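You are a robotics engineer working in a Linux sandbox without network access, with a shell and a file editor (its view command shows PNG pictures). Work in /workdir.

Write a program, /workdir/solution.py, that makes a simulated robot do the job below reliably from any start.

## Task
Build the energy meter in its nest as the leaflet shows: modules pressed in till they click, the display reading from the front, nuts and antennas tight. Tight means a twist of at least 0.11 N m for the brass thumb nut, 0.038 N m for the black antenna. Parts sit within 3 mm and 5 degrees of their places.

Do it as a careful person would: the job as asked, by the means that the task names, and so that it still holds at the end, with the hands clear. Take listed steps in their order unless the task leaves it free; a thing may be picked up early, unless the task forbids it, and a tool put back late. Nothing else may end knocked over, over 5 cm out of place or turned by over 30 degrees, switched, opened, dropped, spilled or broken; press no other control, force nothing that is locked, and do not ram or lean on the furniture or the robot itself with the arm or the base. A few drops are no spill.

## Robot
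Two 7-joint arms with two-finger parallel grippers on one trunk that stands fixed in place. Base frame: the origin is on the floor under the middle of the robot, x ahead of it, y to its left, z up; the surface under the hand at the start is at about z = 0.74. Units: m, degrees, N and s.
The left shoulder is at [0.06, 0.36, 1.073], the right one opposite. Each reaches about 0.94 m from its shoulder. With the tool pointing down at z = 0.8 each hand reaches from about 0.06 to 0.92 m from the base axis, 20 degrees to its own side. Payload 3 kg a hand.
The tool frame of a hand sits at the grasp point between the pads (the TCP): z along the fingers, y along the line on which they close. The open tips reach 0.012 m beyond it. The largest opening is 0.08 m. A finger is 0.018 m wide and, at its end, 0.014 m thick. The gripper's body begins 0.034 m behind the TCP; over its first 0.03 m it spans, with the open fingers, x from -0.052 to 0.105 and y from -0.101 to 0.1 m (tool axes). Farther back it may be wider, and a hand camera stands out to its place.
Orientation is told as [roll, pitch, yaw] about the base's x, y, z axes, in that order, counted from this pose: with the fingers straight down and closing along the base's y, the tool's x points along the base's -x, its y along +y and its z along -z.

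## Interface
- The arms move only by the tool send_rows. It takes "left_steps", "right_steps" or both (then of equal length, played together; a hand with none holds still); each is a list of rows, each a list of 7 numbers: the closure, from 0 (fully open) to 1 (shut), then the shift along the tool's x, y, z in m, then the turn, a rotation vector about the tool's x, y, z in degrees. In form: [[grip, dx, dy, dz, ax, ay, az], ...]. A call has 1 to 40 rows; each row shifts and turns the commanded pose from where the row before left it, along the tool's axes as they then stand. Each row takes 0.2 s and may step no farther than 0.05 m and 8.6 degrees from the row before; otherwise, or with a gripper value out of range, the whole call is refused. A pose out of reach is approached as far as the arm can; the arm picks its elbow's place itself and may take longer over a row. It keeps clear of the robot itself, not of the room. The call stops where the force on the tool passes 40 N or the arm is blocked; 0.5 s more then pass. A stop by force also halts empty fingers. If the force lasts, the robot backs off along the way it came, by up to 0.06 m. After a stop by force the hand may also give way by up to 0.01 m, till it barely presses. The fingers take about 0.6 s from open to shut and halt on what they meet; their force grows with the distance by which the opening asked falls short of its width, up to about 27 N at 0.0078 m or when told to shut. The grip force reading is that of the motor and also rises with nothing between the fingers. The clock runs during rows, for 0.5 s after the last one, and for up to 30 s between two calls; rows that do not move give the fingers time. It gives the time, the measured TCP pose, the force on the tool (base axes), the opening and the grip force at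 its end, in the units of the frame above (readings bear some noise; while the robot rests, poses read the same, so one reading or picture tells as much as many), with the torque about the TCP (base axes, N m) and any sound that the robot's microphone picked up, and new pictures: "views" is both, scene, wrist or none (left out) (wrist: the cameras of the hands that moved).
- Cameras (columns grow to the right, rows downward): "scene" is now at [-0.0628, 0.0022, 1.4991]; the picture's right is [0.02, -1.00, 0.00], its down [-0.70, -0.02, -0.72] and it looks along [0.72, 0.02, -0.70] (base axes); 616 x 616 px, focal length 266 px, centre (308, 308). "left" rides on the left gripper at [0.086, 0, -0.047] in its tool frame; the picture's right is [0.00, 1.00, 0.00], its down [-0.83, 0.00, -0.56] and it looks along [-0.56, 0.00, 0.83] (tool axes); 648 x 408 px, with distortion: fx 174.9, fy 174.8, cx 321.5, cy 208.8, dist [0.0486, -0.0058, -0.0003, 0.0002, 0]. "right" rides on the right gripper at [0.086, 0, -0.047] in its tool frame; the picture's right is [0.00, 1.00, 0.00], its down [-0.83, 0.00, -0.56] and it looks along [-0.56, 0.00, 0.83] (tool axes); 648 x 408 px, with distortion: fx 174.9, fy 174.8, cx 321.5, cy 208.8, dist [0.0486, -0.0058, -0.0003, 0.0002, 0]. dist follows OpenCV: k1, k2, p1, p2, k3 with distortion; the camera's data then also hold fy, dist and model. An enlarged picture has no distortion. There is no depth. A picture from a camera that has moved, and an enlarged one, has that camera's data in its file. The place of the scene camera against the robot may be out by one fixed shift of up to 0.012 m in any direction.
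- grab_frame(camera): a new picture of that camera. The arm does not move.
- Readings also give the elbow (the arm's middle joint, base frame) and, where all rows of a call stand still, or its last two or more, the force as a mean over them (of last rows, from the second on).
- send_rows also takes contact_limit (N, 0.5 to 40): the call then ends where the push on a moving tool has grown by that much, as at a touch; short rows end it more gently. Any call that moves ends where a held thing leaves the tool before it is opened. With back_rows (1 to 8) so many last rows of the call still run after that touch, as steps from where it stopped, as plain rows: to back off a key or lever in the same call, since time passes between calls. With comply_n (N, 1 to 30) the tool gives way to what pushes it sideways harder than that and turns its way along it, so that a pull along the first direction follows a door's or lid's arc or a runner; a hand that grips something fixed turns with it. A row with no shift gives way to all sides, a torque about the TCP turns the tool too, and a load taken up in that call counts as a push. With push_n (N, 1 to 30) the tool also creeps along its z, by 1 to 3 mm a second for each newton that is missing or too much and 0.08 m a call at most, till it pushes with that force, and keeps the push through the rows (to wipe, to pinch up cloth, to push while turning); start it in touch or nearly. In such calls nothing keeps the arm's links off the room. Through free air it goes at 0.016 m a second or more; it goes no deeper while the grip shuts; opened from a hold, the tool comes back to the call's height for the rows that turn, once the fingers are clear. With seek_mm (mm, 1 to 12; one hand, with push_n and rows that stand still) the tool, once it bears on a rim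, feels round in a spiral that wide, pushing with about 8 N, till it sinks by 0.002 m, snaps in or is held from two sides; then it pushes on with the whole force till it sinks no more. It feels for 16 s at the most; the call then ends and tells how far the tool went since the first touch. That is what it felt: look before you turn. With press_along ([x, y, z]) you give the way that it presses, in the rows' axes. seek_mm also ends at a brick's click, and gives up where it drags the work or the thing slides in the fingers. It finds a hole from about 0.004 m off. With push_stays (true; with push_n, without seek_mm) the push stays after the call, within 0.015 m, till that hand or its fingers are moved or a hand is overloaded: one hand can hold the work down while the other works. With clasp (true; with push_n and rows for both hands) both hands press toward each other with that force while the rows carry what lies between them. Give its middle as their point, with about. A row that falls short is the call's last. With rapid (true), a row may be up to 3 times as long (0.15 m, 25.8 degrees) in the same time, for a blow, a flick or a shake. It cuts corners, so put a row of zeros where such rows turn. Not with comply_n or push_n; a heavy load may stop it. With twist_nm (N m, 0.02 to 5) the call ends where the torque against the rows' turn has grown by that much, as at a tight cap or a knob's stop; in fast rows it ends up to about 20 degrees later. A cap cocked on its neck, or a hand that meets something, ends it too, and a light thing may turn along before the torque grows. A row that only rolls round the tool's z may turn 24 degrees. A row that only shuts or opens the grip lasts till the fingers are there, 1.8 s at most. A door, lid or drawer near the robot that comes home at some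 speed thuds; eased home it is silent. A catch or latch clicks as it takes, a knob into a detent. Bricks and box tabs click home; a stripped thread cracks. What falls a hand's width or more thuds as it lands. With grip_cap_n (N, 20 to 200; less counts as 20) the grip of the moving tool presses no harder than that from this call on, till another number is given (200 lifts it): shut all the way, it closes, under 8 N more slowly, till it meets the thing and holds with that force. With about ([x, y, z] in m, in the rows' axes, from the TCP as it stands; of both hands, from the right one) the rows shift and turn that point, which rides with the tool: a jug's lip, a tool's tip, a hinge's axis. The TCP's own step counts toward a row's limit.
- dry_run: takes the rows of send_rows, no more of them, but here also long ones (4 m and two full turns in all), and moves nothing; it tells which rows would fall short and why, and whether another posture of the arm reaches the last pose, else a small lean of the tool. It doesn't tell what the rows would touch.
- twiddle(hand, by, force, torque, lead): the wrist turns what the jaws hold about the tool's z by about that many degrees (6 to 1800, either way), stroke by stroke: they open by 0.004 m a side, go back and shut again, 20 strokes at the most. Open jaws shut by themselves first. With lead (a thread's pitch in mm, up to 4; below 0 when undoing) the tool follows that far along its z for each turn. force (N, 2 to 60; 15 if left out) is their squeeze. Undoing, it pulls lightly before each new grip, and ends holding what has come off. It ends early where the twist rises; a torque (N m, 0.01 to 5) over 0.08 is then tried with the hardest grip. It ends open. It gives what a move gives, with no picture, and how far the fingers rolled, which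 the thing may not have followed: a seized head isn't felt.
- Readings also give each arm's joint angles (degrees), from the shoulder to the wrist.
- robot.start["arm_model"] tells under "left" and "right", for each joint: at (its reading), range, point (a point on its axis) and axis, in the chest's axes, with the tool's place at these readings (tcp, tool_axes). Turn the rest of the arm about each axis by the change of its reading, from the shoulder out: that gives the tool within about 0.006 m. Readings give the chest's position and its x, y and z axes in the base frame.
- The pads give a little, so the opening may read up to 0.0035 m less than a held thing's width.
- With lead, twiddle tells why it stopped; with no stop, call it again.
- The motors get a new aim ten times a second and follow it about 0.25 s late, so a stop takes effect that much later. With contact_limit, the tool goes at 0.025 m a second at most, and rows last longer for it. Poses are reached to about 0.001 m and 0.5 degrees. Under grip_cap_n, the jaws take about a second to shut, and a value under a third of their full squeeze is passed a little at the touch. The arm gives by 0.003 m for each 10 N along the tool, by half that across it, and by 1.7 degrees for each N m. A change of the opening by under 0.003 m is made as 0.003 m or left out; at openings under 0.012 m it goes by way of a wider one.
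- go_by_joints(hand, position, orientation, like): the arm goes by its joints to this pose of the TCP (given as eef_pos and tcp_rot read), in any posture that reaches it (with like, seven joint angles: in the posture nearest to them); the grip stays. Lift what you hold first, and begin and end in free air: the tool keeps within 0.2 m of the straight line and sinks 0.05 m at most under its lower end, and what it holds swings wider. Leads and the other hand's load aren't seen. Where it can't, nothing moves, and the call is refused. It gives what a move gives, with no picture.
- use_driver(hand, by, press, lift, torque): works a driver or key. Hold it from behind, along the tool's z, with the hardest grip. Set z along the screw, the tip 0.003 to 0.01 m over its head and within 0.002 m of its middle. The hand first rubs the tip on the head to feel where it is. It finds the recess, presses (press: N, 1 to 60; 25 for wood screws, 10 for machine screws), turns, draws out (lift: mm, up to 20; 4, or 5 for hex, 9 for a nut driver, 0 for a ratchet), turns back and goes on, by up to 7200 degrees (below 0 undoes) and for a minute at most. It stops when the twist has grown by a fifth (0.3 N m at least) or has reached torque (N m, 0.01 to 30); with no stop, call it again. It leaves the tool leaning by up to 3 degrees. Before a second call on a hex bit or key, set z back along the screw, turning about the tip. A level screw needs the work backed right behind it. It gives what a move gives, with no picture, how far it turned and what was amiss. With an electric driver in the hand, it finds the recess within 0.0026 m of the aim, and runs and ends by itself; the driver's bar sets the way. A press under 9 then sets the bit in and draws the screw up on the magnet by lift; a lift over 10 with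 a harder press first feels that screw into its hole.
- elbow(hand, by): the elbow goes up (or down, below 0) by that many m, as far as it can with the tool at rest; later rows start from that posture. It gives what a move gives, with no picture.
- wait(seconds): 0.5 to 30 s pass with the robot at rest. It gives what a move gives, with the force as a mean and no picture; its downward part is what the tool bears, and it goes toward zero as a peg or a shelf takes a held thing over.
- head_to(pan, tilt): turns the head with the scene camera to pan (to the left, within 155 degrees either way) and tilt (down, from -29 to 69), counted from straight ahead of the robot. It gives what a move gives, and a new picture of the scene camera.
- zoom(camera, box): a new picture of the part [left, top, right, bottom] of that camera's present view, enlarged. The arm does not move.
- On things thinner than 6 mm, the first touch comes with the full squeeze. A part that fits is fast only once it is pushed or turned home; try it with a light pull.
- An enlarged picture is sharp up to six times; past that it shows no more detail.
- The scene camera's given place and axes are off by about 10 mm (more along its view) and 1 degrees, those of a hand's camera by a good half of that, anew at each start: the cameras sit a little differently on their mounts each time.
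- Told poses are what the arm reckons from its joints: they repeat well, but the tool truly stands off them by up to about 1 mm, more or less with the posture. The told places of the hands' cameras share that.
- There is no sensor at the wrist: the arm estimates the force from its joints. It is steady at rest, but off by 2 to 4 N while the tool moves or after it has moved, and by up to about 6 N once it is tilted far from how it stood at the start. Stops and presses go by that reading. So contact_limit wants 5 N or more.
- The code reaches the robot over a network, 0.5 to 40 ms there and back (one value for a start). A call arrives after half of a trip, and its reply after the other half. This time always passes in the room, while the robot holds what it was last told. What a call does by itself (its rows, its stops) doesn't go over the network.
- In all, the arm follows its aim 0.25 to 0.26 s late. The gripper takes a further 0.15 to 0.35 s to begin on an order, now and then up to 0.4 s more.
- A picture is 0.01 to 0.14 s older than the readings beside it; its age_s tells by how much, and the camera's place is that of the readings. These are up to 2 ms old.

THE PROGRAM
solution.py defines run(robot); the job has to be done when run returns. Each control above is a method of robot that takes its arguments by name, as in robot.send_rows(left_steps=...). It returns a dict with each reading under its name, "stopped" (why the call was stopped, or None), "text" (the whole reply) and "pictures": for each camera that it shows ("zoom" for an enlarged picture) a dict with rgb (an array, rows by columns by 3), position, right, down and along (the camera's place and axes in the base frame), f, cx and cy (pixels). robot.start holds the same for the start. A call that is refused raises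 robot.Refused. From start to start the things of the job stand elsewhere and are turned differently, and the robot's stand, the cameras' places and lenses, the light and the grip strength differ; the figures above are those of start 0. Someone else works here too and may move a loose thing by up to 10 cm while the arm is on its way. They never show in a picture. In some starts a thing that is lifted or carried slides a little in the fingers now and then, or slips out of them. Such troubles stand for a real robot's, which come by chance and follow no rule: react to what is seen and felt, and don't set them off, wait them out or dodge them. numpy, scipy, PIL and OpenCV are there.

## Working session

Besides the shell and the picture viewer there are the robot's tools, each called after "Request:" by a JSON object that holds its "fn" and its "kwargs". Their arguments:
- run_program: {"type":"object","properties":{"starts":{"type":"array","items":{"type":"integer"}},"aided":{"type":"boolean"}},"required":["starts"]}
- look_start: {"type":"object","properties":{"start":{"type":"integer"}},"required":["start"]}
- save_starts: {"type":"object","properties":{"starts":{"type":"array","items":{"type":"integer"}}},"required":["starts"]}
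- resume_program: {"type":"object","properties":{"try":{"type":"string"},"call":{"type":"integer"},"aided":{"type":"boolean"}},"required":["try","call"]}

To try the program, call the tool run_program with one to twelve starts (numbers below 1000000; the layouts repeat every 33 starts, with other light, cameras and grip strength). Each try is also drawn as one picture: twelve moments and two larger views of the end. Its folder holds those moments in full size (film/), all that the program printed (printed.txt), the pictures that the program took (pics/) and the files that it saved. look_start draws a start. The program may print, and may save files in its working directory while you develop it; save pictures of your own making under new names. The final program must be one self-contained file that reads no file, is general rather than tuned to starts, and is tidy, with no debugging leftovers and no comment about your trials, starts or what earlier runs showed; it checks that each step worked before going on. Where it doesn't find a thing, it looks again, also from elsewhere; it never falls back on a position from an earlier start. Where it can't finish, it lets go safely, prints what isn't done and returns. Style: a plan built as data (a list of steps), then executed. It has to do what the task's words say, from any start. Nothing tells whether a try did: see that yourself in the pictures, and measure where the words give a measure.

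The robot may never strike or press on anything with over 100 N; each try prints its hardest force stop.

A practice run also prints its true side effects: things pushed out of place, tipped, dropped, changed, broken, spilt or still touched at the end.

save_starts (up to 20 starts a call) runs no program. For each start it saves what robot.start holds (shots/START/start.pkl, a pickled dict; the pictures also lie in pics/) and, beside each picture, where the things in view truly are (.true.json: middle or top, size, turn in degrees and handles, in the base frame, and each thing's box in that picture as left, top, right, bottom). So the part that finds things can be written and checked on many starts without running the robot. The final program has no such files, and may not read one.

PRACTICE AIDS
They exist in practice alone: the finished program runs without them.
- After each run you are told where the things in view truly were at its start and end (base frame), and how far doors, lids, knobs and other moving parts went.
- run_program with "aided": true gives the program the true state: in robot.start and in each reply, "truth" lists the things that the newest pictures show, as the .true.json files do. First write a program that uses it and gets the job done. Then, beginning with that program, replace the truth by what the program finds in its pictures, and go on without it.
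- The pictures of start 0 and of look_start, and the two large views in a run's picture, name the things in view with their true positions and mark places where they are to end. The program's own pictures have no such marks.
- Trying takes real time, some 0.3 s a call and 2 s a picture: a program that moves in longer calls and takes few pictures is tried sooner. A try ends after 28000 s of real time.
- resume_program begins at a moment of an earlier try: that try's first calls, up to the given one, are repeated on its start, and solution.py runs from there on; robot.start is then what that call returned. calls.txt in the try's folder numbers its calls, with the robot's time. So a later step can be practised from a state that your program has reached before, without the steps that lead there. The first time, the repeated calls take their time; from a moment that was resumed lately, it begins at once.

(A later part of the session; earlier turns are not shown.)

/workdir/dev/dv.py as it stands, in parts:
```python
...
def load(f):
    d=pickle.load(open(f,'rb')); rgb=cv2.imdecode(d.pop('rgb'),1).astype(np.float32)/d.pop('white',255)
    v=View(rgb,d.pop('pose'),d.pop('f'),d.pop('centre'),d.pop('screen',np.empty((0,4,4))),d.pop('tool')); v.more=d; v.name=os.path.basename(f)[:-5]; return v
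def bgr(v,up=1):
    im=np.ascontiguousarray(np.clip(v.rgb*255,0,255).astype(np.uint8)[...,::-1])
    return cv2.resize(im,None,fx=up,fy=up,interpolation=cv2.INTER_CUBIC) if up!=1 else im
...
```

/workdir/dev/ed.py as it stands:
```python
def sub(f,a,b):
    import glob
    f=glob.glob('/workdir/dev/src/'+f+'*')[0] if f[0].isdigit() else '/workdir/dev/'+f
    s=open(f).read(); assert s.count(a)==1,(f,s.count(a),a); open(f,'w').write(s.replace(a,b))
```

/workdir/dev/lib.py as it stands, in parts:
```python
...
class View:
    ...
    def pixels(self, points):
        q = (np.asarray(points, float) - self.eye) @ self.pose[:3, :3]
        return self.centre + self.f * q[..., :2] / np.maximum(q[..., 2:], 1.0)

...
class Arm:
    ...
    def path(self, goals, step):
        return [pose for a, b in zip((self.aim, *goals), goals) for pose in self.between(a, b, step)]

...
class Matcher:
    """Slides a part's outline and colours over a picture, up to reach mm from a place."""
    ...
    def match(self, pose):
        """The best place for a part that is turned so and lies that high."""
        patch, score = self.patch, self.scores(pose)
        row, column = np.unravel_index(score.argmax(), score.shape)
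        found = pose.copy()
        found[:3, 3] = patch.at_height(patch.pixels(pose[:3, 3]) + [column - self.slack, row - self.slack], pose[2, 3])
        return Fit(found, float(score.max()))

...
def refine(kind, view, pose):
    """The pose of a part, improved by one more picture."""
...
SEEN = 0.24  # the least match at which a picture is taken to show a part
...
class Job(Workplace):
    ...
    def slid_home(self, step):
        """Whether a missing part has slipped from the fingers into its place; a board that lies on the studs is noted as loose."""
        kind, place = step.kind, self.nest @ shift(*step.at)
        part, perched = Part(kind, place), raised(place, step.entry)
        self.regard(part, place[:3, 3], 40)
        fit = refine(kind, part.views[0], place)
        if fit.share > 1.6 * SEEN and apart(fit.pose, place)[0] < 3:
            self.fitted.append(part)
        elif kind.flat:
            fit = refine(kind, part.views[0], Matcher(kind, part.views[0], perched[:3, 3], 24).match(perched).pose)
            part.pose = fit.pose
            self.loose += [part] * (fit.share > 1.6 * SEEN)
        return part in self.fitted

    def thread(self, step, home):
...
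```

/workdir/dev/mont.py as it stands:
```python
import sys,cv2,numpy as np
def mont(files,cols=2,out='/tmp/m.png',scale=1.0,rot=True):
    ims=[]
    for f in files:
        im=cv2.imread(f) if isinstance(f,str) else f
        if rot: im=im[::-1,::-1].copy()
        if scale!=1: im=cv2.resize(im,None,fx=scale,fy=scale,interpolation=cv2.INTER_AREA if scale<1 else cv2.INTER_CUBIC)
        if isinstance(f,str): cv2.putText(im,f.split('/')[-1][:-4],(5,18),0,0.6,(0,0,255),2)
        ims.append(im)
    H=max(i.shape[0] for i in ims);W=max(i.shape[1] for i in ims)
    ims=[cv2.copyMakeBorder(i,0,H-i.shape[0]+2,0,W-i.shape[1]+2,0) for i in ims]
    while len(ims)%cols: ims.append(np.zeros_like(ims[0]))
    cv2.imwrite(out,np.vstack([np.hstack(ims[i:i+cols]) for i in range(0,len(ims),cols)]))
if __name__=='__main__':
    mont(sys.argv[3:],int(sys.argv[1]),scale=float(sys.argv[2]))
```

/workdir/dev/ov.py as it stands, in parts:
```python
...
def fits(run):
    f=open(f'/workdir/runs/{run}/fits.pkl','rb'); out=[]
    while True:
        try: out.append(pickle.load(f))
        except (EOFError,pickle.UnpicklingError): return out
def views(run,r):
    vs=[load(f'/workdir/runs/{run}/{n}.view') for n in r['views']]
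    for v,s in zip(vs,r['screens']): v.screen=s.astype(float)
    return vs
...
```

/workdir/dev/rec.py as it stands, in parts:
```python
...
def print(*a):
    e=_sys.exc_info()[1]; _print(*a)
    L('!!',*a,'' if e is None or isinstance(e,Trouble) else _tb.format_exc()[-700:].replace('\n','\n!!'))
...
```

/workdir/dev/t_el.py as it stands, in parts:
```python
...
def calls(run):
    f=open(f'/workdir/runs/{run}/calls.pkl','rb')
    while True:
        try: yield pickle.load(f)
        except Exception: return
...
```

```bash
cd /workdir/dev; grep -n "STEP\|!! [a-z]" /workdir/runs/029_start31/log.txt | cut -c1-120; W=170 ./lq 029_start31 $(grep "STEP 9" /workdir/runs/029_start31/log.txt | awk '{print $1}') 1411 | head -150
```

```text
2:   0    0s STEP 0 take bearings
16:  28   57s STEP 1 survey
29:  37  233s STEP 2 set aside antenna
43:  83  372s STEP 3 lay power board
70: 119  506s STEP 4 press supply module
92: 177  693s STEP 5 press transformer
132: 275  963s STEP 6 press transformer
163: 350 1163s STEP 7 press transformer
202: 448 1406s STEP 8 lay spacer
207: 458 1425s !! lay spacer: the spacer is not where it was seen 
249: 581 1708s STEP 9 lay spacer
253: 590 1722s !! lay spacer: the spacer is not where it was seen 
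304: 747 2050s !! lay spacer: the spacer has been moved 
391:1001 2629s !! lay spacer: the fingers do not get down to the spacer 
402:1030 2688s !! lay spacer: the fingers do not get down to the spacer 
412:1058 2756s !! lay spacer: the fingers do not get down to the spacer 
424:1091 2830s !! lay spacer: the fingers missed the spacer 
460:1205 3074s !! lay spacer: the fingers missed the spacer 
492:1299 3304s !! lay spacer: the spacer has been moved 
502:1323 3350s !! lay spacer: the spacer has been moved 
581 check_pl spacer 0.54 [715.9 69.2 775.8] y-104.9 t0 
581 STEP 9 lay spacer
586 locate spacer 0.25 [469.1 81.2 745.9] y-62.5 t90 
590 TRI spacer 2 0.20 [466.1 79.8 755.1] y-50.2 t92.1 
590 !! lay spacer: the spacer is not where it was seen 
597 slid_hom spacer 0.07 [673.5 68.9 775.2] y-89.9 t0 
601 detect spacer 1s 0.52 0.50 0.47 0.45 0.44 0.41
605 locate spacer 0.08 [465.2 81.9 752 ] y-0 t0 
610 TRI spacer 2 0.15 [465.4 80.2 753 ] y107.6 t111.8 
615 locate spacer 0.09 [604 111.7 756.7] y7.6 t90 
619 TRI spacer 2 0.14 [597 105.2 764.3] y30.9 t86.3 
623 locate spacer 0.20 [567.5 133.1 756.7] y-41.4 t90 
627 TRI spacer 2 0.16 [578 143 763.4] y35.7 t66.4 
635 detect spacer 5s 0.65 0.49 0.47 0.45 0.45 0.43
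639 locate spacer 0.15 [564.3 -174.3 746 ] y91 t90 
644 TRI spacer 2 0.15 [565.7 -171.9 741.7] y95.5 t78 
649 locate spacer 0.07 [587.2 144.1 756.7] y115.1 t90 
653 TRI spacer 2 0.16 [576.8 142.8 766.4] y31 t86.3 
657 locate spacer 0.19 [661.4 -110.9 762.9] y-179.1 t90 
661 TRI spacer 2 0.19 [662.4 -101.1 752.7] y87.9 t66.6 
666 detect spacer 2s 0.63 0.54 0.49 0.47 0.46 0.44
670 locate spacer 0.05 [358.9 256.5 751.9] y0 t0 
674 locate spacer 0.16 [587.9 144.5 756.7] y-62.7 t90 
679 TRI spacer 2 0.12 [577.9 146.5 758.9] y23 t74 
684 locate spacer 0.21 [603.2 114.5 756.7] y117.3 t90 
689 TRI spacer 2 0.14 [599.2 107.5 758.7] y-1.3 t140.5 
694 detect spacer 1s 0.45 0.44 0.43 0.38 0.34 0.32
698 locate spacer 0.19 [662 -111.2 762.9] y178.2 t90 
703 TRI spacer 2 0.20 [668.9 -106.2 750.4] y-174.1 t101.9 
708 locate spacer 0.31 [727.8 -98.7 762.9] y-32.9 t90 
713 TRI spacer 2 0.20 [724.5 -104.5 749.7] y-179.4 t77.6 
717 locate spacer 0.10 [849.9 -303.5 746 ] y95.3 t90 
721 TRI spacer 2 0.10 [849.8 -303.1 745.9] y-85 t90 
725 detect spacer 2s 0.60 0.46 0.45 0.45 0.43 0.43
729 locate spacer 0.08 [558 139.6 746 ] y-149 t90 
734 TRI spacer 2 0.14 [575.3 146.5 754.7] y-13.6 t154.8 
738 locate spacer 0.29 [666.9 81.2 762.9] y-179.7 t90 
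743 TRI spacer 2 0.34 [667.1 87.7 746.6] y3 t67.8 
747 refine spacer 0.21 [667.3 87.6 746.5] y3.5 t67.6 
747 TRI spacer 3 0.20 [667.1 86.9 746.6] y3.6 t67.8 
747 !! lay spacer: the spacer has been moved 
753 slid_hom spacer 0.08 [674.8 70.4 775.4] y-89.9 t0 
757 detect spacer 2s 0.57 0.53 0.52 0.51 0.51 0.51
761 locate spacer 0.11 [502.5 106.6 756.7] y-148.7 t90 
765 TRI spacer 2 0.09 [489.1 96.5 751.2] y-62 t72.7 
769 locate spacer 0.16 [556.4 114.1 756.7] y-51.8 t90 
774 TRI spacer 2 0.13 [556 114.7 756.7] y-48 t90 
779 locate spacer 0.13 [532.9 101.3 756.8] y-48.6 t90 
784 TRI spacer 2 0.13 [532.7 101.5 756.8] y124.3 t90 
793 detect spacer 4s 0.65 0.48 0.47 0.45 0.44 0.43
797 locate spacer 0.19 [562.7 -166.7 746 ] y0.1 t90 
801 TRI spacer 2 0.18 [561.1 -165 740.4] y-61.3 t90.2 
805 locate spacer 0.13 [471.1 87.7 756.7] y33.2 t90 
809 TRI spacer 2 0.17 [464.2 83.9 744.8] y-146.4 t123.2 
813 locate spacer 0.15 [570.6 148.8 754 ] y55.5 t90 
818 TRI spacer 2 0.17 [581.9 144.6 756.2] y128.7 t121.7 
823 detect spacer 3s 0.69 0.46 0.43 0.38 0.37 0.36
827 locate spacer 0.21 [726.7 -108.2 762.9] y-0.7 t90 
832 TRI spacer 2 0.28 [726.6 -101.9 749.7] y-89.1 t98.8 
837 locate spacer 0.15 [566 150.3 745.9] y30.2 t90 
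842 TRI spacer 2 0.19 [580.1 144.1 753.4] y120.9 t112 
848 locate spacer 0.15 [489.5 50.7 756.7] y32.2 t90 
852 TRI spacer 2 0.12 [487 45.7 751.1] y-158.7 t130.6 
856 detect spacer 1s 0.45 0.44 0.43 0.41 0.36 0.30
861 locate spacer 0.21 [726.3 -109.2 762.9] y10 t90 
866 TRI spacer 2 0.22 [723.1 -102.3 749.7] y95.6 t78.8 
871 locate spacer 0.23 [672 -109.9 763 ] y-179.7 t90 
875 TRI spacer 2 0.11 [660.9 -100.8 744.2] y87.9 t64.3 
879 locate spacer 0.15 [849.6 -303.2 746 ] y-85.2 t90 
882 TRI spacer 2 0.20 [829.1 -281.6 759.4] y128.5 t117 
887 detect spacer 2s 0.60 0.45 0.45 0.45 0.44 0.43
891 locate spacer 0.25 [672.6 -109.6 762.9] y179.8 t90 
895 TRI spacer 2 0.09 [660.2 -101.6 745 ] y-89.1 t100.4 
899 locate spacer 0.14 [669.4 83.8 763 ] y178.7 t90 
904 TRI spacer 2 0.22 [666.8 86.7 745.7] y-8.9 t120.5 
909 locate spacer 0.10 [557.6 145.9 746 ] y30.7 t90 
914 TRI spacer 2 0.19 [582.8 145.2 755.5] y128.8 t121.1 
918 detect spacer 2s 0.57 0.51 0.47 0.42 0.40 0.40
923 locate spacer 0.26 [670.4 78.3 769.3] y-89.6 t90 
928 TRI spacer 2 0.17 [666.7 86.1 748.1] y8.3 t90 
933 locate spacer 0.21 [700.4 260.6 754 ] y176.1 t90 
938 TRI spacer 2 0.19 [703.2 258.3 753.6] y-5.6 t89.9 
943 locate spacer 0.16 [563.8 151.6 745.9] y30.2 t90 
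948 TRI spacer 2 0.14 [582.7 142.7 757.8] y107 t110.5 
952 detect spacer 1s 0.45 0.43 0.36 0.31 0.30 0.29
957 locate spacer 0.00 [701.1 -180.1 754 ] y-179 t90 
961 locate spacer 0.05 [805.6 -372.3 746 ] y-0.2 t90 
966 locate spacer 0.08 [847.5 -111.4 746 ] y0 t90 
970 TRI spacer 2 0.09 [847.3 -111.4 746 ] y0 t90 
975 detect spacer 1s 0.50 0.45 0.39 0.37 0.35 0.29
980 locate spacer 0.32 [807 -191 753.9] y-170.9 t90 
984 TRI spacer 2 0.46 [807.7 -191 750.6] y10.8 t82 
988 refine spacer 0.65 [808.3 -193.9 750.7] y13.3 t81.8 
991 refine spacer 0.63 [808.3 -193.7 750.7] y13.2 t81.6 
991 plan 2s right [815 -192.6 761.6] [9.2 3.6 0 ] > [374.6 -63.5 755.8] [60 12 0] w 12 last False cost 7.4
1001  cl9 [815.4 -192.4 773.7] gap 18.9 r11 touch
1001 !! lay spacer: the fingers do not get down to the spacer 
1009 locate spacer 0.36 [806.6 -190.5 753.9] y-173.7 t90 
1013 TRI spacer 2 0.56 [803.6 -190.8 768.8] y8 t92.1 
1017 refine spacer 0.72 [803.3 -190.5 769.2] y-80.5 t90 
1020 refine spacer 0.71 [803.3 -190.8 769.6] y-80.6 t90 
1020 plan 2s right [792.8 -193.9 775.2] [-1.4 -33.6 -18.1] > [487.7 -125.6 762.8] [120 55 -0] w 12 last False cost 4.8
1030  cl9 [792.1 -193.9 781.4] gap 18.9 r12 touch
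1030 !! lay spacer: the fingers do not get down to the spacer 
1038 locate spacer 0.33 [806.8 -190.6 753.9] y-169.9 t90 
1042 TRI spacer 2 0.44 [807.7 -190.5 750.2] y10.6 t80.8 
1046 refine spacer 0.63 [808.4 -194 750.5] y10.7 t80.8 
1049 refine spacer 0.63 [808.2 -193.6 750.6] y10.6 t80.6 
1049 plan 2s right [816.6 -192.2 762.1] [-170.8 9.4 0 ] > [485.4 -121.7 756 ] [-60 0 -0] w 12 last False cost 7.9
1058  cl9 [815.8 -192.7 774.8] gap 18.9 r10 touch
1058 !! lay spacer: the fingers do not get down to the spacer 
1066 locate spacer 0.37 [807.1 -190.5 753.9] y-175.9 t90 
1071 TRI spacer 2 0.55 [804 -190.8 768.6] y8 t92 
1075 refine spacer 0.72 [803.2 -190.6 769 ] y-80.5 t90 
1078 refine spacer 0.72 [803.5 -190.8 769.5] y-80.6 t90 
1078 plan 2s right [795.8 -189.7 777.9] [19.3 -33.6 18.1] > [494.9 -138.2 759.4] [-60 55 0] w 12 last False cost 5.2
1091 !! lay spacer: the fingers missed the spacer 
1099 slid_hom spacer 0.11 [673.6 68.7 775.2] y-89.9 t0 
1103 detect spacer 1s 0.51 0.45 0.42 0.38 0.27 0.24
1107 locate spacer 0.27 [713.7 -104.1 762.9] y-90 t90 
1112 TRI spacer 2 0.25 [719.5 -101.7 756.1] y95.9 t80.2 
1116 locate spacer 0.36 [812.3 -221.6 753.9] y8.2 t90 
1121 TRI spacer 2 0.22 [805.4 -192.6 763.3] y9.2 t93.1 
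1125 locate spacer 0.10 [849.1 -302.7 746 ] y-94.8 t90 
1128 TRI spacer 2 0.20 [828.8 -281.8 758.3] y160.6 t74.3 
1137 detect spacer 4s 0.67 0.48 0.47 0.45 0.45 0.44
1141 locate spacer 0.12 [565.4 -174 746 ] y78.3 t90 
1146 TRI spacer 2 0.14 [566.9 -172.3 743 ] y81.2 t99.2 
1151 locate spacer 0.17 [468.4 83.4 746 ] y117.3 t90 
1155 TRI spacer 2 0.16 [468.3 86.5 759.6] y28.5 t93.9 
1160 locate spacer 0.08 [588.6 145.9 756.7] y116.9 t90 
1164 TRI spacer 2 0.12 [576.8 143.4 765.2] y23.1 t75.7 
1169 detect spacer 2s 0.68 0.58 0.56 0.41 0.37 0.34
1173 locate spacer 0.34 [812.4 -221.1 754 ] y4.1 t90 
1178 TRI spacer 2 0.23 [798.9 -200.3 763.5] y-23 t89.8 
1183 locate spacer 0.35 [806.9 -192.5 753.9] y-170.7 t90 
1186 TRI spacer 2 0.57 [804.6 -192.4 769.1] y10.6 t82.3 
1190 refine spacer 0.71 [804.5 -192.8 769.4] y10.5 t82.3 
1194 refine spacer 0.69 [804.9 -192.6 769.6] y10.5 t82.4 
1194 plan 2s right [797.9 -191.3 778.3] [-172.6 -4 -14.9] > [367.8 -75.4 755.8] [-120 -12 0] w 12 last False cost 6.9
1205 !! lay spacer: the fingers missed the spacer 
1213 slid_hom spacer 0.07 [674.1 70 775.4] y-89.9 t0 
1218 detect spacer 1s 0.48 0.44 0.41 0.38 0.25 0.25
1223 locate spacer 0.24 [731 -103.3 763 ] y91.7 t90 
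1228 TRI spacer 2 0.24 [722.8 -105 748.4] y11.1 t128.1 
1233 locate spacer 0.35 [812.3 -221.6 753.9] y-162.2 t90 
1238 TRI spacer 2 0.27 [799.2 -199.6 764 ] y44.7 t90 
1242 locate spacer 0.16 [847 -300.3 746 ] y-177 t90 
1246 TRI spacer 2 0.19 [847.8 -300.9 745.3] y-0 t91.4 
1254 detect spacer 4s 0.66 0.49 0.47 0.45 0.45 0.44
```

```bash
cd /workdir/dev; python3 - <<'E'
from ed import sub
sub('80','''            fit = refine(kind, part.views[0], Matcher(kind, part.views[0], perched[:3, 3], 24).match(perched).pose)
            part.pose = fit.pose
            self.loose += [part] * (fit.share > 1.6 * SEEN)
''','''            fit = refine(kind, part.views[0], Matcher(kind, part.views[0], perched[:3, 3], 24).match(perched).pose)
            if fit.share > 1.6 * SEEN:
                part.pose = fit.pose
                self.loose.append(part)
''')
E
W=200 ./lq 029_start32 60 150; echo; W=170 ./lq 029_start0 100 420; for r in 32 38 40 0 2; do grep slid_hom /workdir/runs/029_start$r/log.txt | head -4 | cut -c1-100; echo; done; cat ov.py
```

```text
60 detect power board 14s 0.44
60 detect logic board 14s 0.46
60 detect cover 39s 0.63 0.27 0.27
60 detect transformer 12s 0.76 0.65 0.41
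60 detect nut 12s 0.83 0.82 0.80 0.74 0.14
60 detect antenna 25s 0.86 0.86 0.25 0.18
60 detect supply 34s 0.86 0.23 0.23
60 detect display 127s 0.77 0.68 0.66
60 detect radio 51s 0.74 0.48 0.47
60 detect spacer 24s 0.85 0.82 0.68 0.65 0.51 0.46
60 STEP 2 set aside antenna
64 locate antenna 0.76 [744.9 18.1 785.3] y0 t0 
64 plan 2s right [743.8 13.8 803.1] [75 -12 -0] > [479.2 -230.3 795.1] [-180 -12 0] w 11.8 last True cost 1.3
73 refine antenna 0.76 [744.7 17.7 785.2] y-0 t0 
83 hold antenna 0.87 [475.7 -231 798.7] y105 t0.4 
84  cl6 [480.5 -231.1 795.4] gap 10.4 
90 locate antenna 0.77 [744.8 -38.1 785.2] y-0 t0 
90 plan 0s right [737.6 -36.2 814 ] [165 12 0] > [442.2 -470.3 806 ] [-0 12 -0] w 11.8 last True cost 1.2
96 refine antenna 0.68 [744.8 -37.8 785.4] y-0 t0 
105 hold antenna 0.91 [434.1 -471 799.3] y-164.6 t0.3 
106  cl6 [442.9 -470.7 807.4] gap 10.1 
108 STEP 3 lay power board
112 locate_b power board 0.57 [460.6 237.7 745.9] y-42.7 t3.6 
112 locate power board 0.57 [460.6 237.7 745.9] y-42.7 t3.6 
112 plan 0s right [513.2 188.1 765.9] [137.3 2.4 2.6] > [416.2 106.5 758 ] [120 0 0] w 40 last False cost 4.7
119 refine power board 0.36 [461.3 237.8 746.5] y-42.7 t2.9 
121  cl9 [514.7 188.4 769.8] gap 46.1 r12 touch
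121 !! lay power board: the fingers do not get down to the power board 
127 locate_b power board -0.50 [508.7 176.9 727.8] y-87.4 t20.7 
127 locate power board -0.50 [508.7 176.9 727.8] y-87.4 t20.7 
127 !! lay power board: the power board is not where it was seen 
133 slid_hom power board -0.50 [650.4 -15.6 762.5] y-90.1 t0.1 
133 slid_hom power board -0.53 [612.7 -13.8 816.9] y-92.2 t0.1 
133 !! lay power board: can't multiply sequence by non-int of type 'numpy.bool' Traceback (most recent call last):
140 slid_hom power board -0.48 [644.6 -10.3 763.2] y-90 t0.3 
140 slid_hom power board -0.58 [616.6 -27.2 814.6] y-90.8 t0.4 
140 !! lay power board: can't multiply sequence by non-int of type 'numpy.bool' Traceback (most recent call last):
147 slid_hom power board -0.49 [645 -10.4 762.9] y-89.8 t0.1 
147 slid_hom power board -0.55 [630.2 -34.7 815.5] y-88.8 t0.6 
147 !! lay power board: can't multiply sequence by non-int of type 'numpy.bool' Traceback (most recent call last):

108 hold antenna 0.86 [473.6 329.9 796.6] y-164.9 t0.1 
109  cl6 [478.5 329.4 795.8] gap 10.4 r13 touch
111 STEP 3 lay power board
115 locate_b power board 0.58 [734.9 218.9 758.3] y-90.1 t0.2 
115 locate power board 0.58 [734.9 218.9 758.3] y-90.1 t0.2 
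115 plan 0s left [734.9 234 766 ] [-90.1 -0.1 -0.2] > [644.6 4.8 770.8] [-90 0 0] w 56 last True cost 1.3
122 refine power board 0.55 [734.5 219.7 758.4] y-90 t0.2 
132 hold power board 0.70 [533.8 -9.9 834.2] y-90.2 t4.1 
137 hold power board 0.81 [644.8 -9.7 821.3] y-90 t0.2 
137 !! lay power board: the power board has turned in the fingers 
143 hold power board 0.84 [734 219.9 778 ] y-90 t0.2 
144  cl6 [734.5 234.9 766.2] gap 54.9 
151 locate_b power board 0.57 [734.9 218.2 758.5] y-90.1 t0.3 
151 locate power board 0.57 [734.9 218.2 758.5] y-90.1 t0.3 
151 plan 0s left [734.9 233.2 766.3] [-90.1 -0.1 0.3] > [644.6 4.8 770.8] [-90 0 0] w 56 last True cost 1.3
157 refine power board 0.55 [734.4 218.9 758.3] y-90 t0.2 
167 hold power board 0.72 [533.7 -9.5 835.1] y-89.8 t0.7 
172 hold power board 0.75 [644.1 -9.5 821.1] y-90 t0.1 
174 home [644.4 4.8 769.7] [-90.2 0 -0.9]
175 FORCED DROP lay power board 0
178 !! lay power board: the power board has slipped from the fingers 
185 slid_hom power board 0.51 [644.2 -10 762.9] y-90 t0.1 
185 STEP 4 press supply
191 locate supply 0.58 [746.9 -174.3 755.4] y89.9 t0 
191 plan 1s right [748.3 -174.3 765.5] [-0.1 12 0 ] > [321 -189.7 757.5] [30 12 0] w 22 last False cost 3.3
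197 refine supply 0.91 [747.1 -174.6 755.4] y-89.8 t0 
206 hold supply 0.99 [319.7 -190.5 767.8] y-60 t0.2 
207  cl6 [321 -189.9 757.6] gap 21.3 r13 touch
213 locate supply 0.68 [319.1 -191 747.5] y119.2 t0 
213 plan 0s left [319.1 -191 762.1] [-60.8 -0 -0 ] > [644.6 43.8 785.5] [-90 0 0] w 34 last True cost 1.9
222 refine supply 0.93 [318.6 -191.8 747.4] y-60.3 t0 
231 hold supply 0.83 [644.2 43.4 780.7] y-89.8 t2.3 
234 home [644.1 43.8 785.8] [-90.1 2.1 0 ]
235 FORCED DROP press supply 0
238 !! press supply: the supply module has slipped from the fingers 
244 detect supply 5s 0.23 0.23 0.16
253 detect supply 11s 0.48 0.33 0.30
257 locate supply 0.44 [642.3 37.9 778 ] y147.7 t90 
262 TRI supply 2 0.25 [643.6 41.7 768 ] y86.2 t80.8 
267 locate supply 0.06 [524.6 218.9 758.6] y-24.4 t90 
271 TRI supply 2 0.13 [553.6 190.2 755.2] y-144.3 t90.7 
275 locate supply 0.61 [481.2 -33.6 772.2] y58.6 t90 
280 TRI supply 2 0.39 [487 -29.6 752.8] y-32 t6.9 
280 plan 5s left [489.5 -25.9 766.4] [-122.1 6.8 0.9] > [325.7 -130.4 760.6] [-180 0 0] w 22 last False cost 10.6
286 refine supply 0.49 [486.2 -29.8 752.7] y-31.4 t172.8 
286 TRI supply 3 0.43 [486.7 -29.6 753.4] y-31.4 t9.1 
288  cl9 [489.1 -26.8 773.3] gap 28 r11 touch
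288 !! press supply: the fingers do not get down to the supply module 
295 locate supply 0.09 [494.2 -33.7 763.2] y151.4 t0 
300 TRI supply 2 0.33 [485.4 -28 755.3] y-38.7 t54.3 
304 refine supply 0.35 [487.5 -28 754.8] y-38 t126.1 
304 TRI supply 3 0.27 [487.9 -28.8 750.4] y148.7 t3.2 
304 plan 0s left [487.9 -28.8 738.9] [148.6 -0 -180 ] > [644.6 43.8 782.5] [-90 0 0] w 34 last True cost inf
304 plan 4s left [485 -33.5 760.3] [-121.4 53 0 ] > [328.2 114.6 762.2] [-150 -37 0] w 22 last False cost 5
308 locate_b cover 0.63 [504.1 -1.6 762 ] y58.9 t3.7 
308 locate cover 0.63 [504.1 -1.6 762 ] y58.9 t3.7 
308 plan 0s right [503.9 -1.8 767 ] [58.9 -3.7 0.3] > [354.5 169.6 762.6] [59.9 0 0 ] w 56 last True cost 1.6
316 refine cover 0.70 [503.7 -0.9 762.3] y59.2 t3.6 
325 hold cover 0.89 [354.9 168.7 777.6] y59.6 t0.4 
326  cl6 [354.6 169.2 762.7] gap 55.4 
328 plan 4s left [485 -33.5 760.3] [-121.4 53 0 ] > [444.6 -61.7 762.2] [-120 -37 -0] w 22 last False cost 5.1
338 refine supply 0.00 [485.4 -27.2 750.2] y148.7 t180 
338 !! press supply: the supply module has been moved 
344 detect supply 1s 0.42
350 locate supply 0.14 [347.2 148.3 775.6] y59.6 t90 
354 TRI supply 2 0.54 [337.3 143.4 748.6] y-30 t17.7 
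354 plan 0s left [340.3 141.5 759.5] [-30 17.7 -0.8] > [644.6 43.8 782.5] [-90 0 -0] w 34 last True cost inf
354 plan 0s right [341 141 762.4] [150 -17.7 0.8] > [644.6 43.8 785.5] [90 0 0] w 34 last True cost 1.5
358 locate_b cover 0.64 [355.8 170.7 759.8] y60 t0.5 
358 locate cover 0.64 [355.8 170.7 759.8] y60 t0.5 
358 plan 0s right [357.1 172.8 764.5] [60.1 11.5 -0.2] > [356 -148.2 762.4] [60.2 12 0 ] w 56 last True cost 1.8
364 refine cover 0.73 [354.9 169.8 758.6] y60.1 t0.2 
374 hold cover 0.91 [355.2 -151.3 778 ] y60.2 t0.2 
375  cl6 [356.6 -148.1 763 ] gap 55.4 r13 touch
377 plan 0s right [341 141 762.4] [150 -17.7 0.8] > [644.6 43.8 785.5] [90 0 0] w 34 last True cost 1.5
383 refine supply 0.01 [337.4 143.3 748.6] y-29.9 t17.7 
383 !! press supply: the supply module has been moved 
390 detect supply 1s 
399 detect supply 7s 0.48 0.35 0.24
403 locate supply 0.37 [643.1 45.4 774.8] y90 t0 
408 TRI supply 2 0.41 [644 43.6 772 ] y89.9 t1.5 
408 plan 0s left [644 43.6 789.3] [-90.2 0 -0 ] > [644.6 43.8 785.5] [-90 0 0] w 34 last True cost 1.4
414 refine supply 0.51 [643.6 45 774.1] y-90.2 t0 
414 TRI supply 3 0.41 [644 43.6 772.3] y89.7 t1.3 
 133  678s   slid_hom power board -0.50 [650.4 -15.6 762.5] y-90.1 t0.1 moved [ 5.7  -5.38 -0.32]
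 133  678s   slid_hom power board -0.53 [612.7 -13.8 816.9] y-92.2 t0.1 moved [-7.13  8.08  1.9 ]
!!    if self.missing(step.kind) and self.slid_home(step):
!!  File "solution.py", line 1992, in slid_home

 495 1497s   slid_hom spacer 0.18 [668.8 119.4 775.1] y-90.0 t0.0 moved [ 2.62 -0.22  0.15]
 768 2147s   slid_hom cover -0.11 [637.6  49.  805.8] y-90.9 t0.5 moved [-7.52 -5.68 -0.79]
 768 2147s   slid_hom cover -0.21 [635.1  26.3 831.6] y-90.0 t0.2 moved [ 5.06 -5.34 -0.02]
!!    if self.missing(step.kind) and self.slid_home(step):

 570 1784s   slid_hom spacer 0.18 [668.  219.8 775.1] y-90.0 t0.0 moved [ 2.3  -0.24  0.12]
 605 1841s   slid_hom spacer 0.08 [665.6 222.8 775.3] y-90.0 t0.0 moved [-0.17  2.73  0.25]
 802 2274s   slid_hom spacer 0.07 [622.8  91.2 775. ] y-90.0 t0.0 moved [-0.88  1.17 -0.  ]
 914 2537s   slid_hom logic board -0.16 [642.3 135.7 788.6] y-91.1 t0.9 moved [-2.39 -4.36 -0.07]

 185  786s   slid_hom power board 0.51 [644.2 -10.  762.9] y-90.0 t0.1 moved [-0.46  0.17 -0.16]
 857 2306s   slid_hom spacer 0.66 [665.5  67.8 775. ] y-90.0 t0.0 moved [-0.1  -2.03 -0.03]
 892 2372s   slid_hom spacer 0.10 [621.1  70.9 775. ] y-90.0 t0.0 moved [-2.51  1.13  0.01]
1081 2777s   slid_hom logic board -0.39 [653.3  -1.7 789.9] y-87.6 t0.2 moved [8.65 8.48 1.24]

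 149  694s   slid_hom power board -0.37 [704.1 -16.4 763.8] y-87.1 t0.5 moved [ 9.26 -6.5   0.73]
 149  694s   slid_hom power board 0.53 [700.3  -9.5 816.2] y-89.8 t0.3 moved [-1.    0.95  0.89]
!!    if self.missing(step.kind) and self.slid_home(step):
!!  File "solution.py", line 1992, in slid_home

"""ov.py RUN COLS SIZE sel...   sel: call numbers a-b, tag or KIND names (all must match); 'raw' = no dots, 'wide' = whole picture"""
from dv import *
def fits(run):
    f=open(f'/workdir/runs/{run}/fits.pkl','rb'); out=[]
    while True:
        try: out.append(pickle.load(f))
        except (EOFError,pickle.UnpicklingError): return out
def views(run,r):
    vs=[load(f'/workdir/runs/{run}/{n}.view') for n in r['views']]
    for v,s in zip(vs,r['screens']): v.screen=s.astype(float)
    return vs
def tile(v,k,pose,size,label,raw=False,margin=1.25):
    p=v.aimed_at(pose[:3,3],k.radius*margin,k.radius*margin*2/size); return upright(v,bgr(p) if raw else drawn(p,k,pose),label)
if __name__=='__main__':
    sel=sys.argv[4:]; ims=[]; size=int(sys.argv[3])
    for run in sys.argv[1].split(','):
      for r in fits(run):
        rng=[s for s in sel if s[0].isdigit()]; tags=[s for s in sel if s.islower() and s not in('raw','wide','last')]; kinds=[s for s in sel if s.isupper()]
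        if rng and not any(int(s.split('-')[0])<=r['n']<=int(s.split('-')[-1]) for s in rng): continue
        if tags and r['tag'] not in tags or kinds and r['kind'] not in kinds or r['kind'] in (None,'BENCH'): continue
        for v in views(run,r)[-1 if 'last' in sel else 0:]:
            k=getattr(lib,r['kind']); lab=f"{r['n']} {r['tag'][:6]} {r['share']:.2f}"
            ims.append(cv2.resize(upright(v,bgr(v) if 'raw' in sel else drawn(v,k,r['pose']),lab),None,fx=size/v.rgb.shape[1],fy=size/v.rgb.shape[1]) if 'wide' in sel else tile(v,k,r['pose'],size,lab,'raw' in sel))
    mont(ims,int(sys.argv[2]),rot=False); print(len(ims))
```

```bash
cd /workdir/dev; cat dv.py; cat > /tmp/v.py <<'E'
import sys; sys.path.insert(0,'/workdir/dev')
from ov import *
rs=[r for r in fits('029_start31') if r['tag']=='detect' and r['kind']=='SPACER']
for r in rs[:12]: print(r['n'],r['views'],'%.2f'%r['share'],r['pose'][:3,3].round())
v=views('029_start31',[r for r in rs if r['n']==635][0])[0]
im=bgr(v); print(im.shape)
for r in rs:
    if r['n']==635: cv2.circle(im,tuple(v.pixels(r['pose'][:3,3]).astype(int).tolist()),25,(0,0,255),2)
cv2.imwrite('/tmp/m.png',cv2.resize(im,None,fx=1500/im.shape[1],fy=1500/im.shape[1]))
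E
./p /tmp/v.py
```

```text
import pickle,sys,cv2,numpy as np,glob,os
sys.path.insert(0,'/workdir/dev')
from mont import mont
import lib
from lib import *
lib.PLATED=MARKED[TRANSFORMER]
np.set_printoptions(precision=2,suppress=True,linewidth=160)
def load(f):
    d=pickle.load(open(f,'rb')); rgb=cv2.imdecode(d.pop('rgb'),1).astype(np.float32)/d.pop('white',255)
    v=View(rgb,d.pop('pose'),d.pop('f'),d.pop('centre'),d.pop('screen',np.empty((0,4,4))),d.pop('tool')); v.more=d; v.name=os.path.basename(f)[:-5]; return v
def bgr(v,up=1):
    im=np.ascontiguousarray(np.clip(v.rgb*255,0,255).astype(np.uint8)[...,::-1])
    return cv2.resize(im,None,fx=up,fy=up,interpolation=cv2.INTER_CUBIC) if up!=1 else im
def upright(v,im,label=None):
    if v.tool is not None: im=im[::-1,::-1].copy()
    cv2.putText(im,label or getattr(v,'name',''),(5,18),0,0.6,(0,0,255),2); return im
def dots(v,im,pts,col=(0,255,255),up=1,r=1):
    for p in v.pixels(np.asarray(pts)[:,:3]): cv2.circle(im,tuple(int(round(c*16)) for c in (p+.5)*up-.5),int(r*16),col,-1,cv2.LINE_AA,4)
    return im
def show(vs,cols=2,scale=1.0,out='/tmp/m.png'):
    mont([upright(v,bgr(v)) for v in vs],cols,out,scale,False)
def drawn(v,kind,pose,im=None,col=(0,255,255),up=1):
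    if im is None: im=bgr(v,up)
    e=placed(pose,(kind.edges if hasattr(kind,'edges') else kind)(apply(inv(pose),v.eye))); return dots(v,im,e[v.shows(e[:,:3])],col,up)
def desc(T):
    return f'{T[:3,3].round(1)} yaw {heading(T):.1f} tilt {angle(T[:3,2],UP):.1f}'
if __name__=='__main__':
    show([load(f) for f in sys.argv[3:]],int(sys.argv[1]),float(sys.argv[2]))
37 ['v0037'] 0.85 [ 689. -328.  760.]
37 ['v0037'] 0.73 [ 880. -249.  752.]
37 ['v0037'] 0.71 [847. -92. 752.]
37 ['v0037'] 0.48 [865.   2. 746.]
469 ['v0469'] 0.50 [ 873. -105.  746.]
469 ['v0469'] 0.40 [726.  73. 769.]
469 ['v0469'] 0.33 [728. -94. 763.]
469 ['v0469'] 0.26 [872.  11. 746.]
501 ['v0501'] 0.48 [ 561. -165.  746.]
501 ['v0501'] 0.47 [475.  80. 746.]
501 ['v0501'] 0.45 [592. 143. 757.]
501 ['v0501'] 0.45 [570. 133. 757.]
(1205, 1838, 3)
```

View /tmp/m.png

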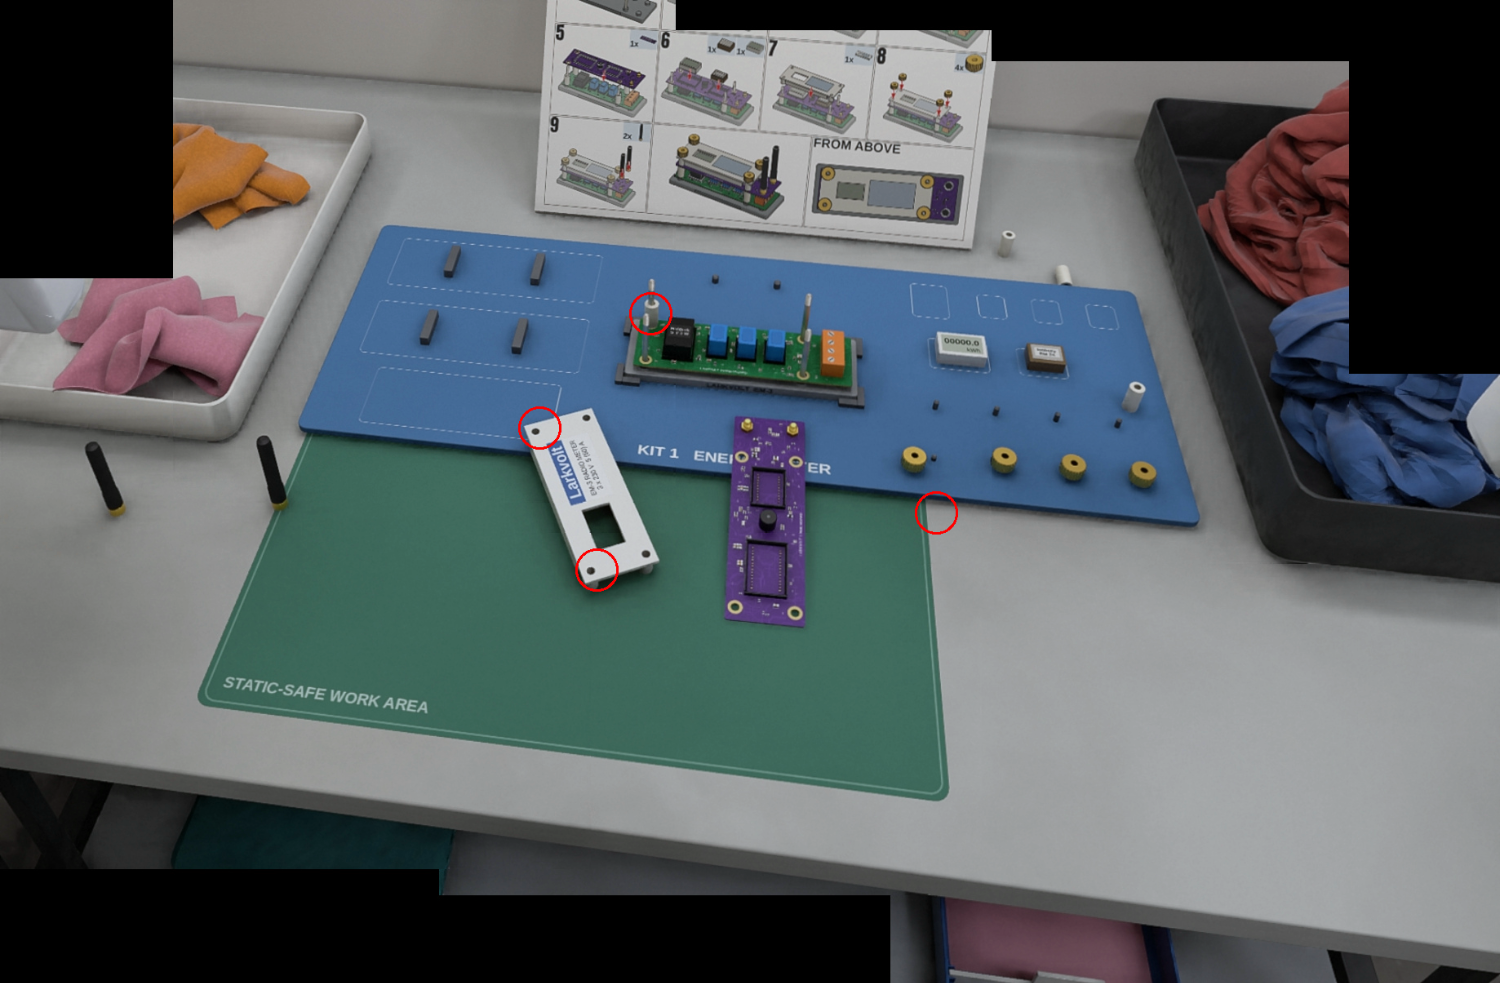

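```bash
cd /workdir/dev; ./p ov.py 029_start32 3 520 110-128 locate refine wide; python3 - <<'E'
import pickle
for r in (34,36,38,40,42):
    f=open(f'/workdir/runs/029_start{r}/calls.pkl','rb'); print(r,pickle.load(f)[2]['left_eef_pos'])
E
```

```text
5
34 [0.5561, 0.1855, 1.0457]
36 [0.6386, 0.213, 1.0007]
38 [0.5564, 0.1083, 1.0114]
40 [0.5801, 0.295, 1.054]
42 [0.5738, 0.1237, 1.0589]
```

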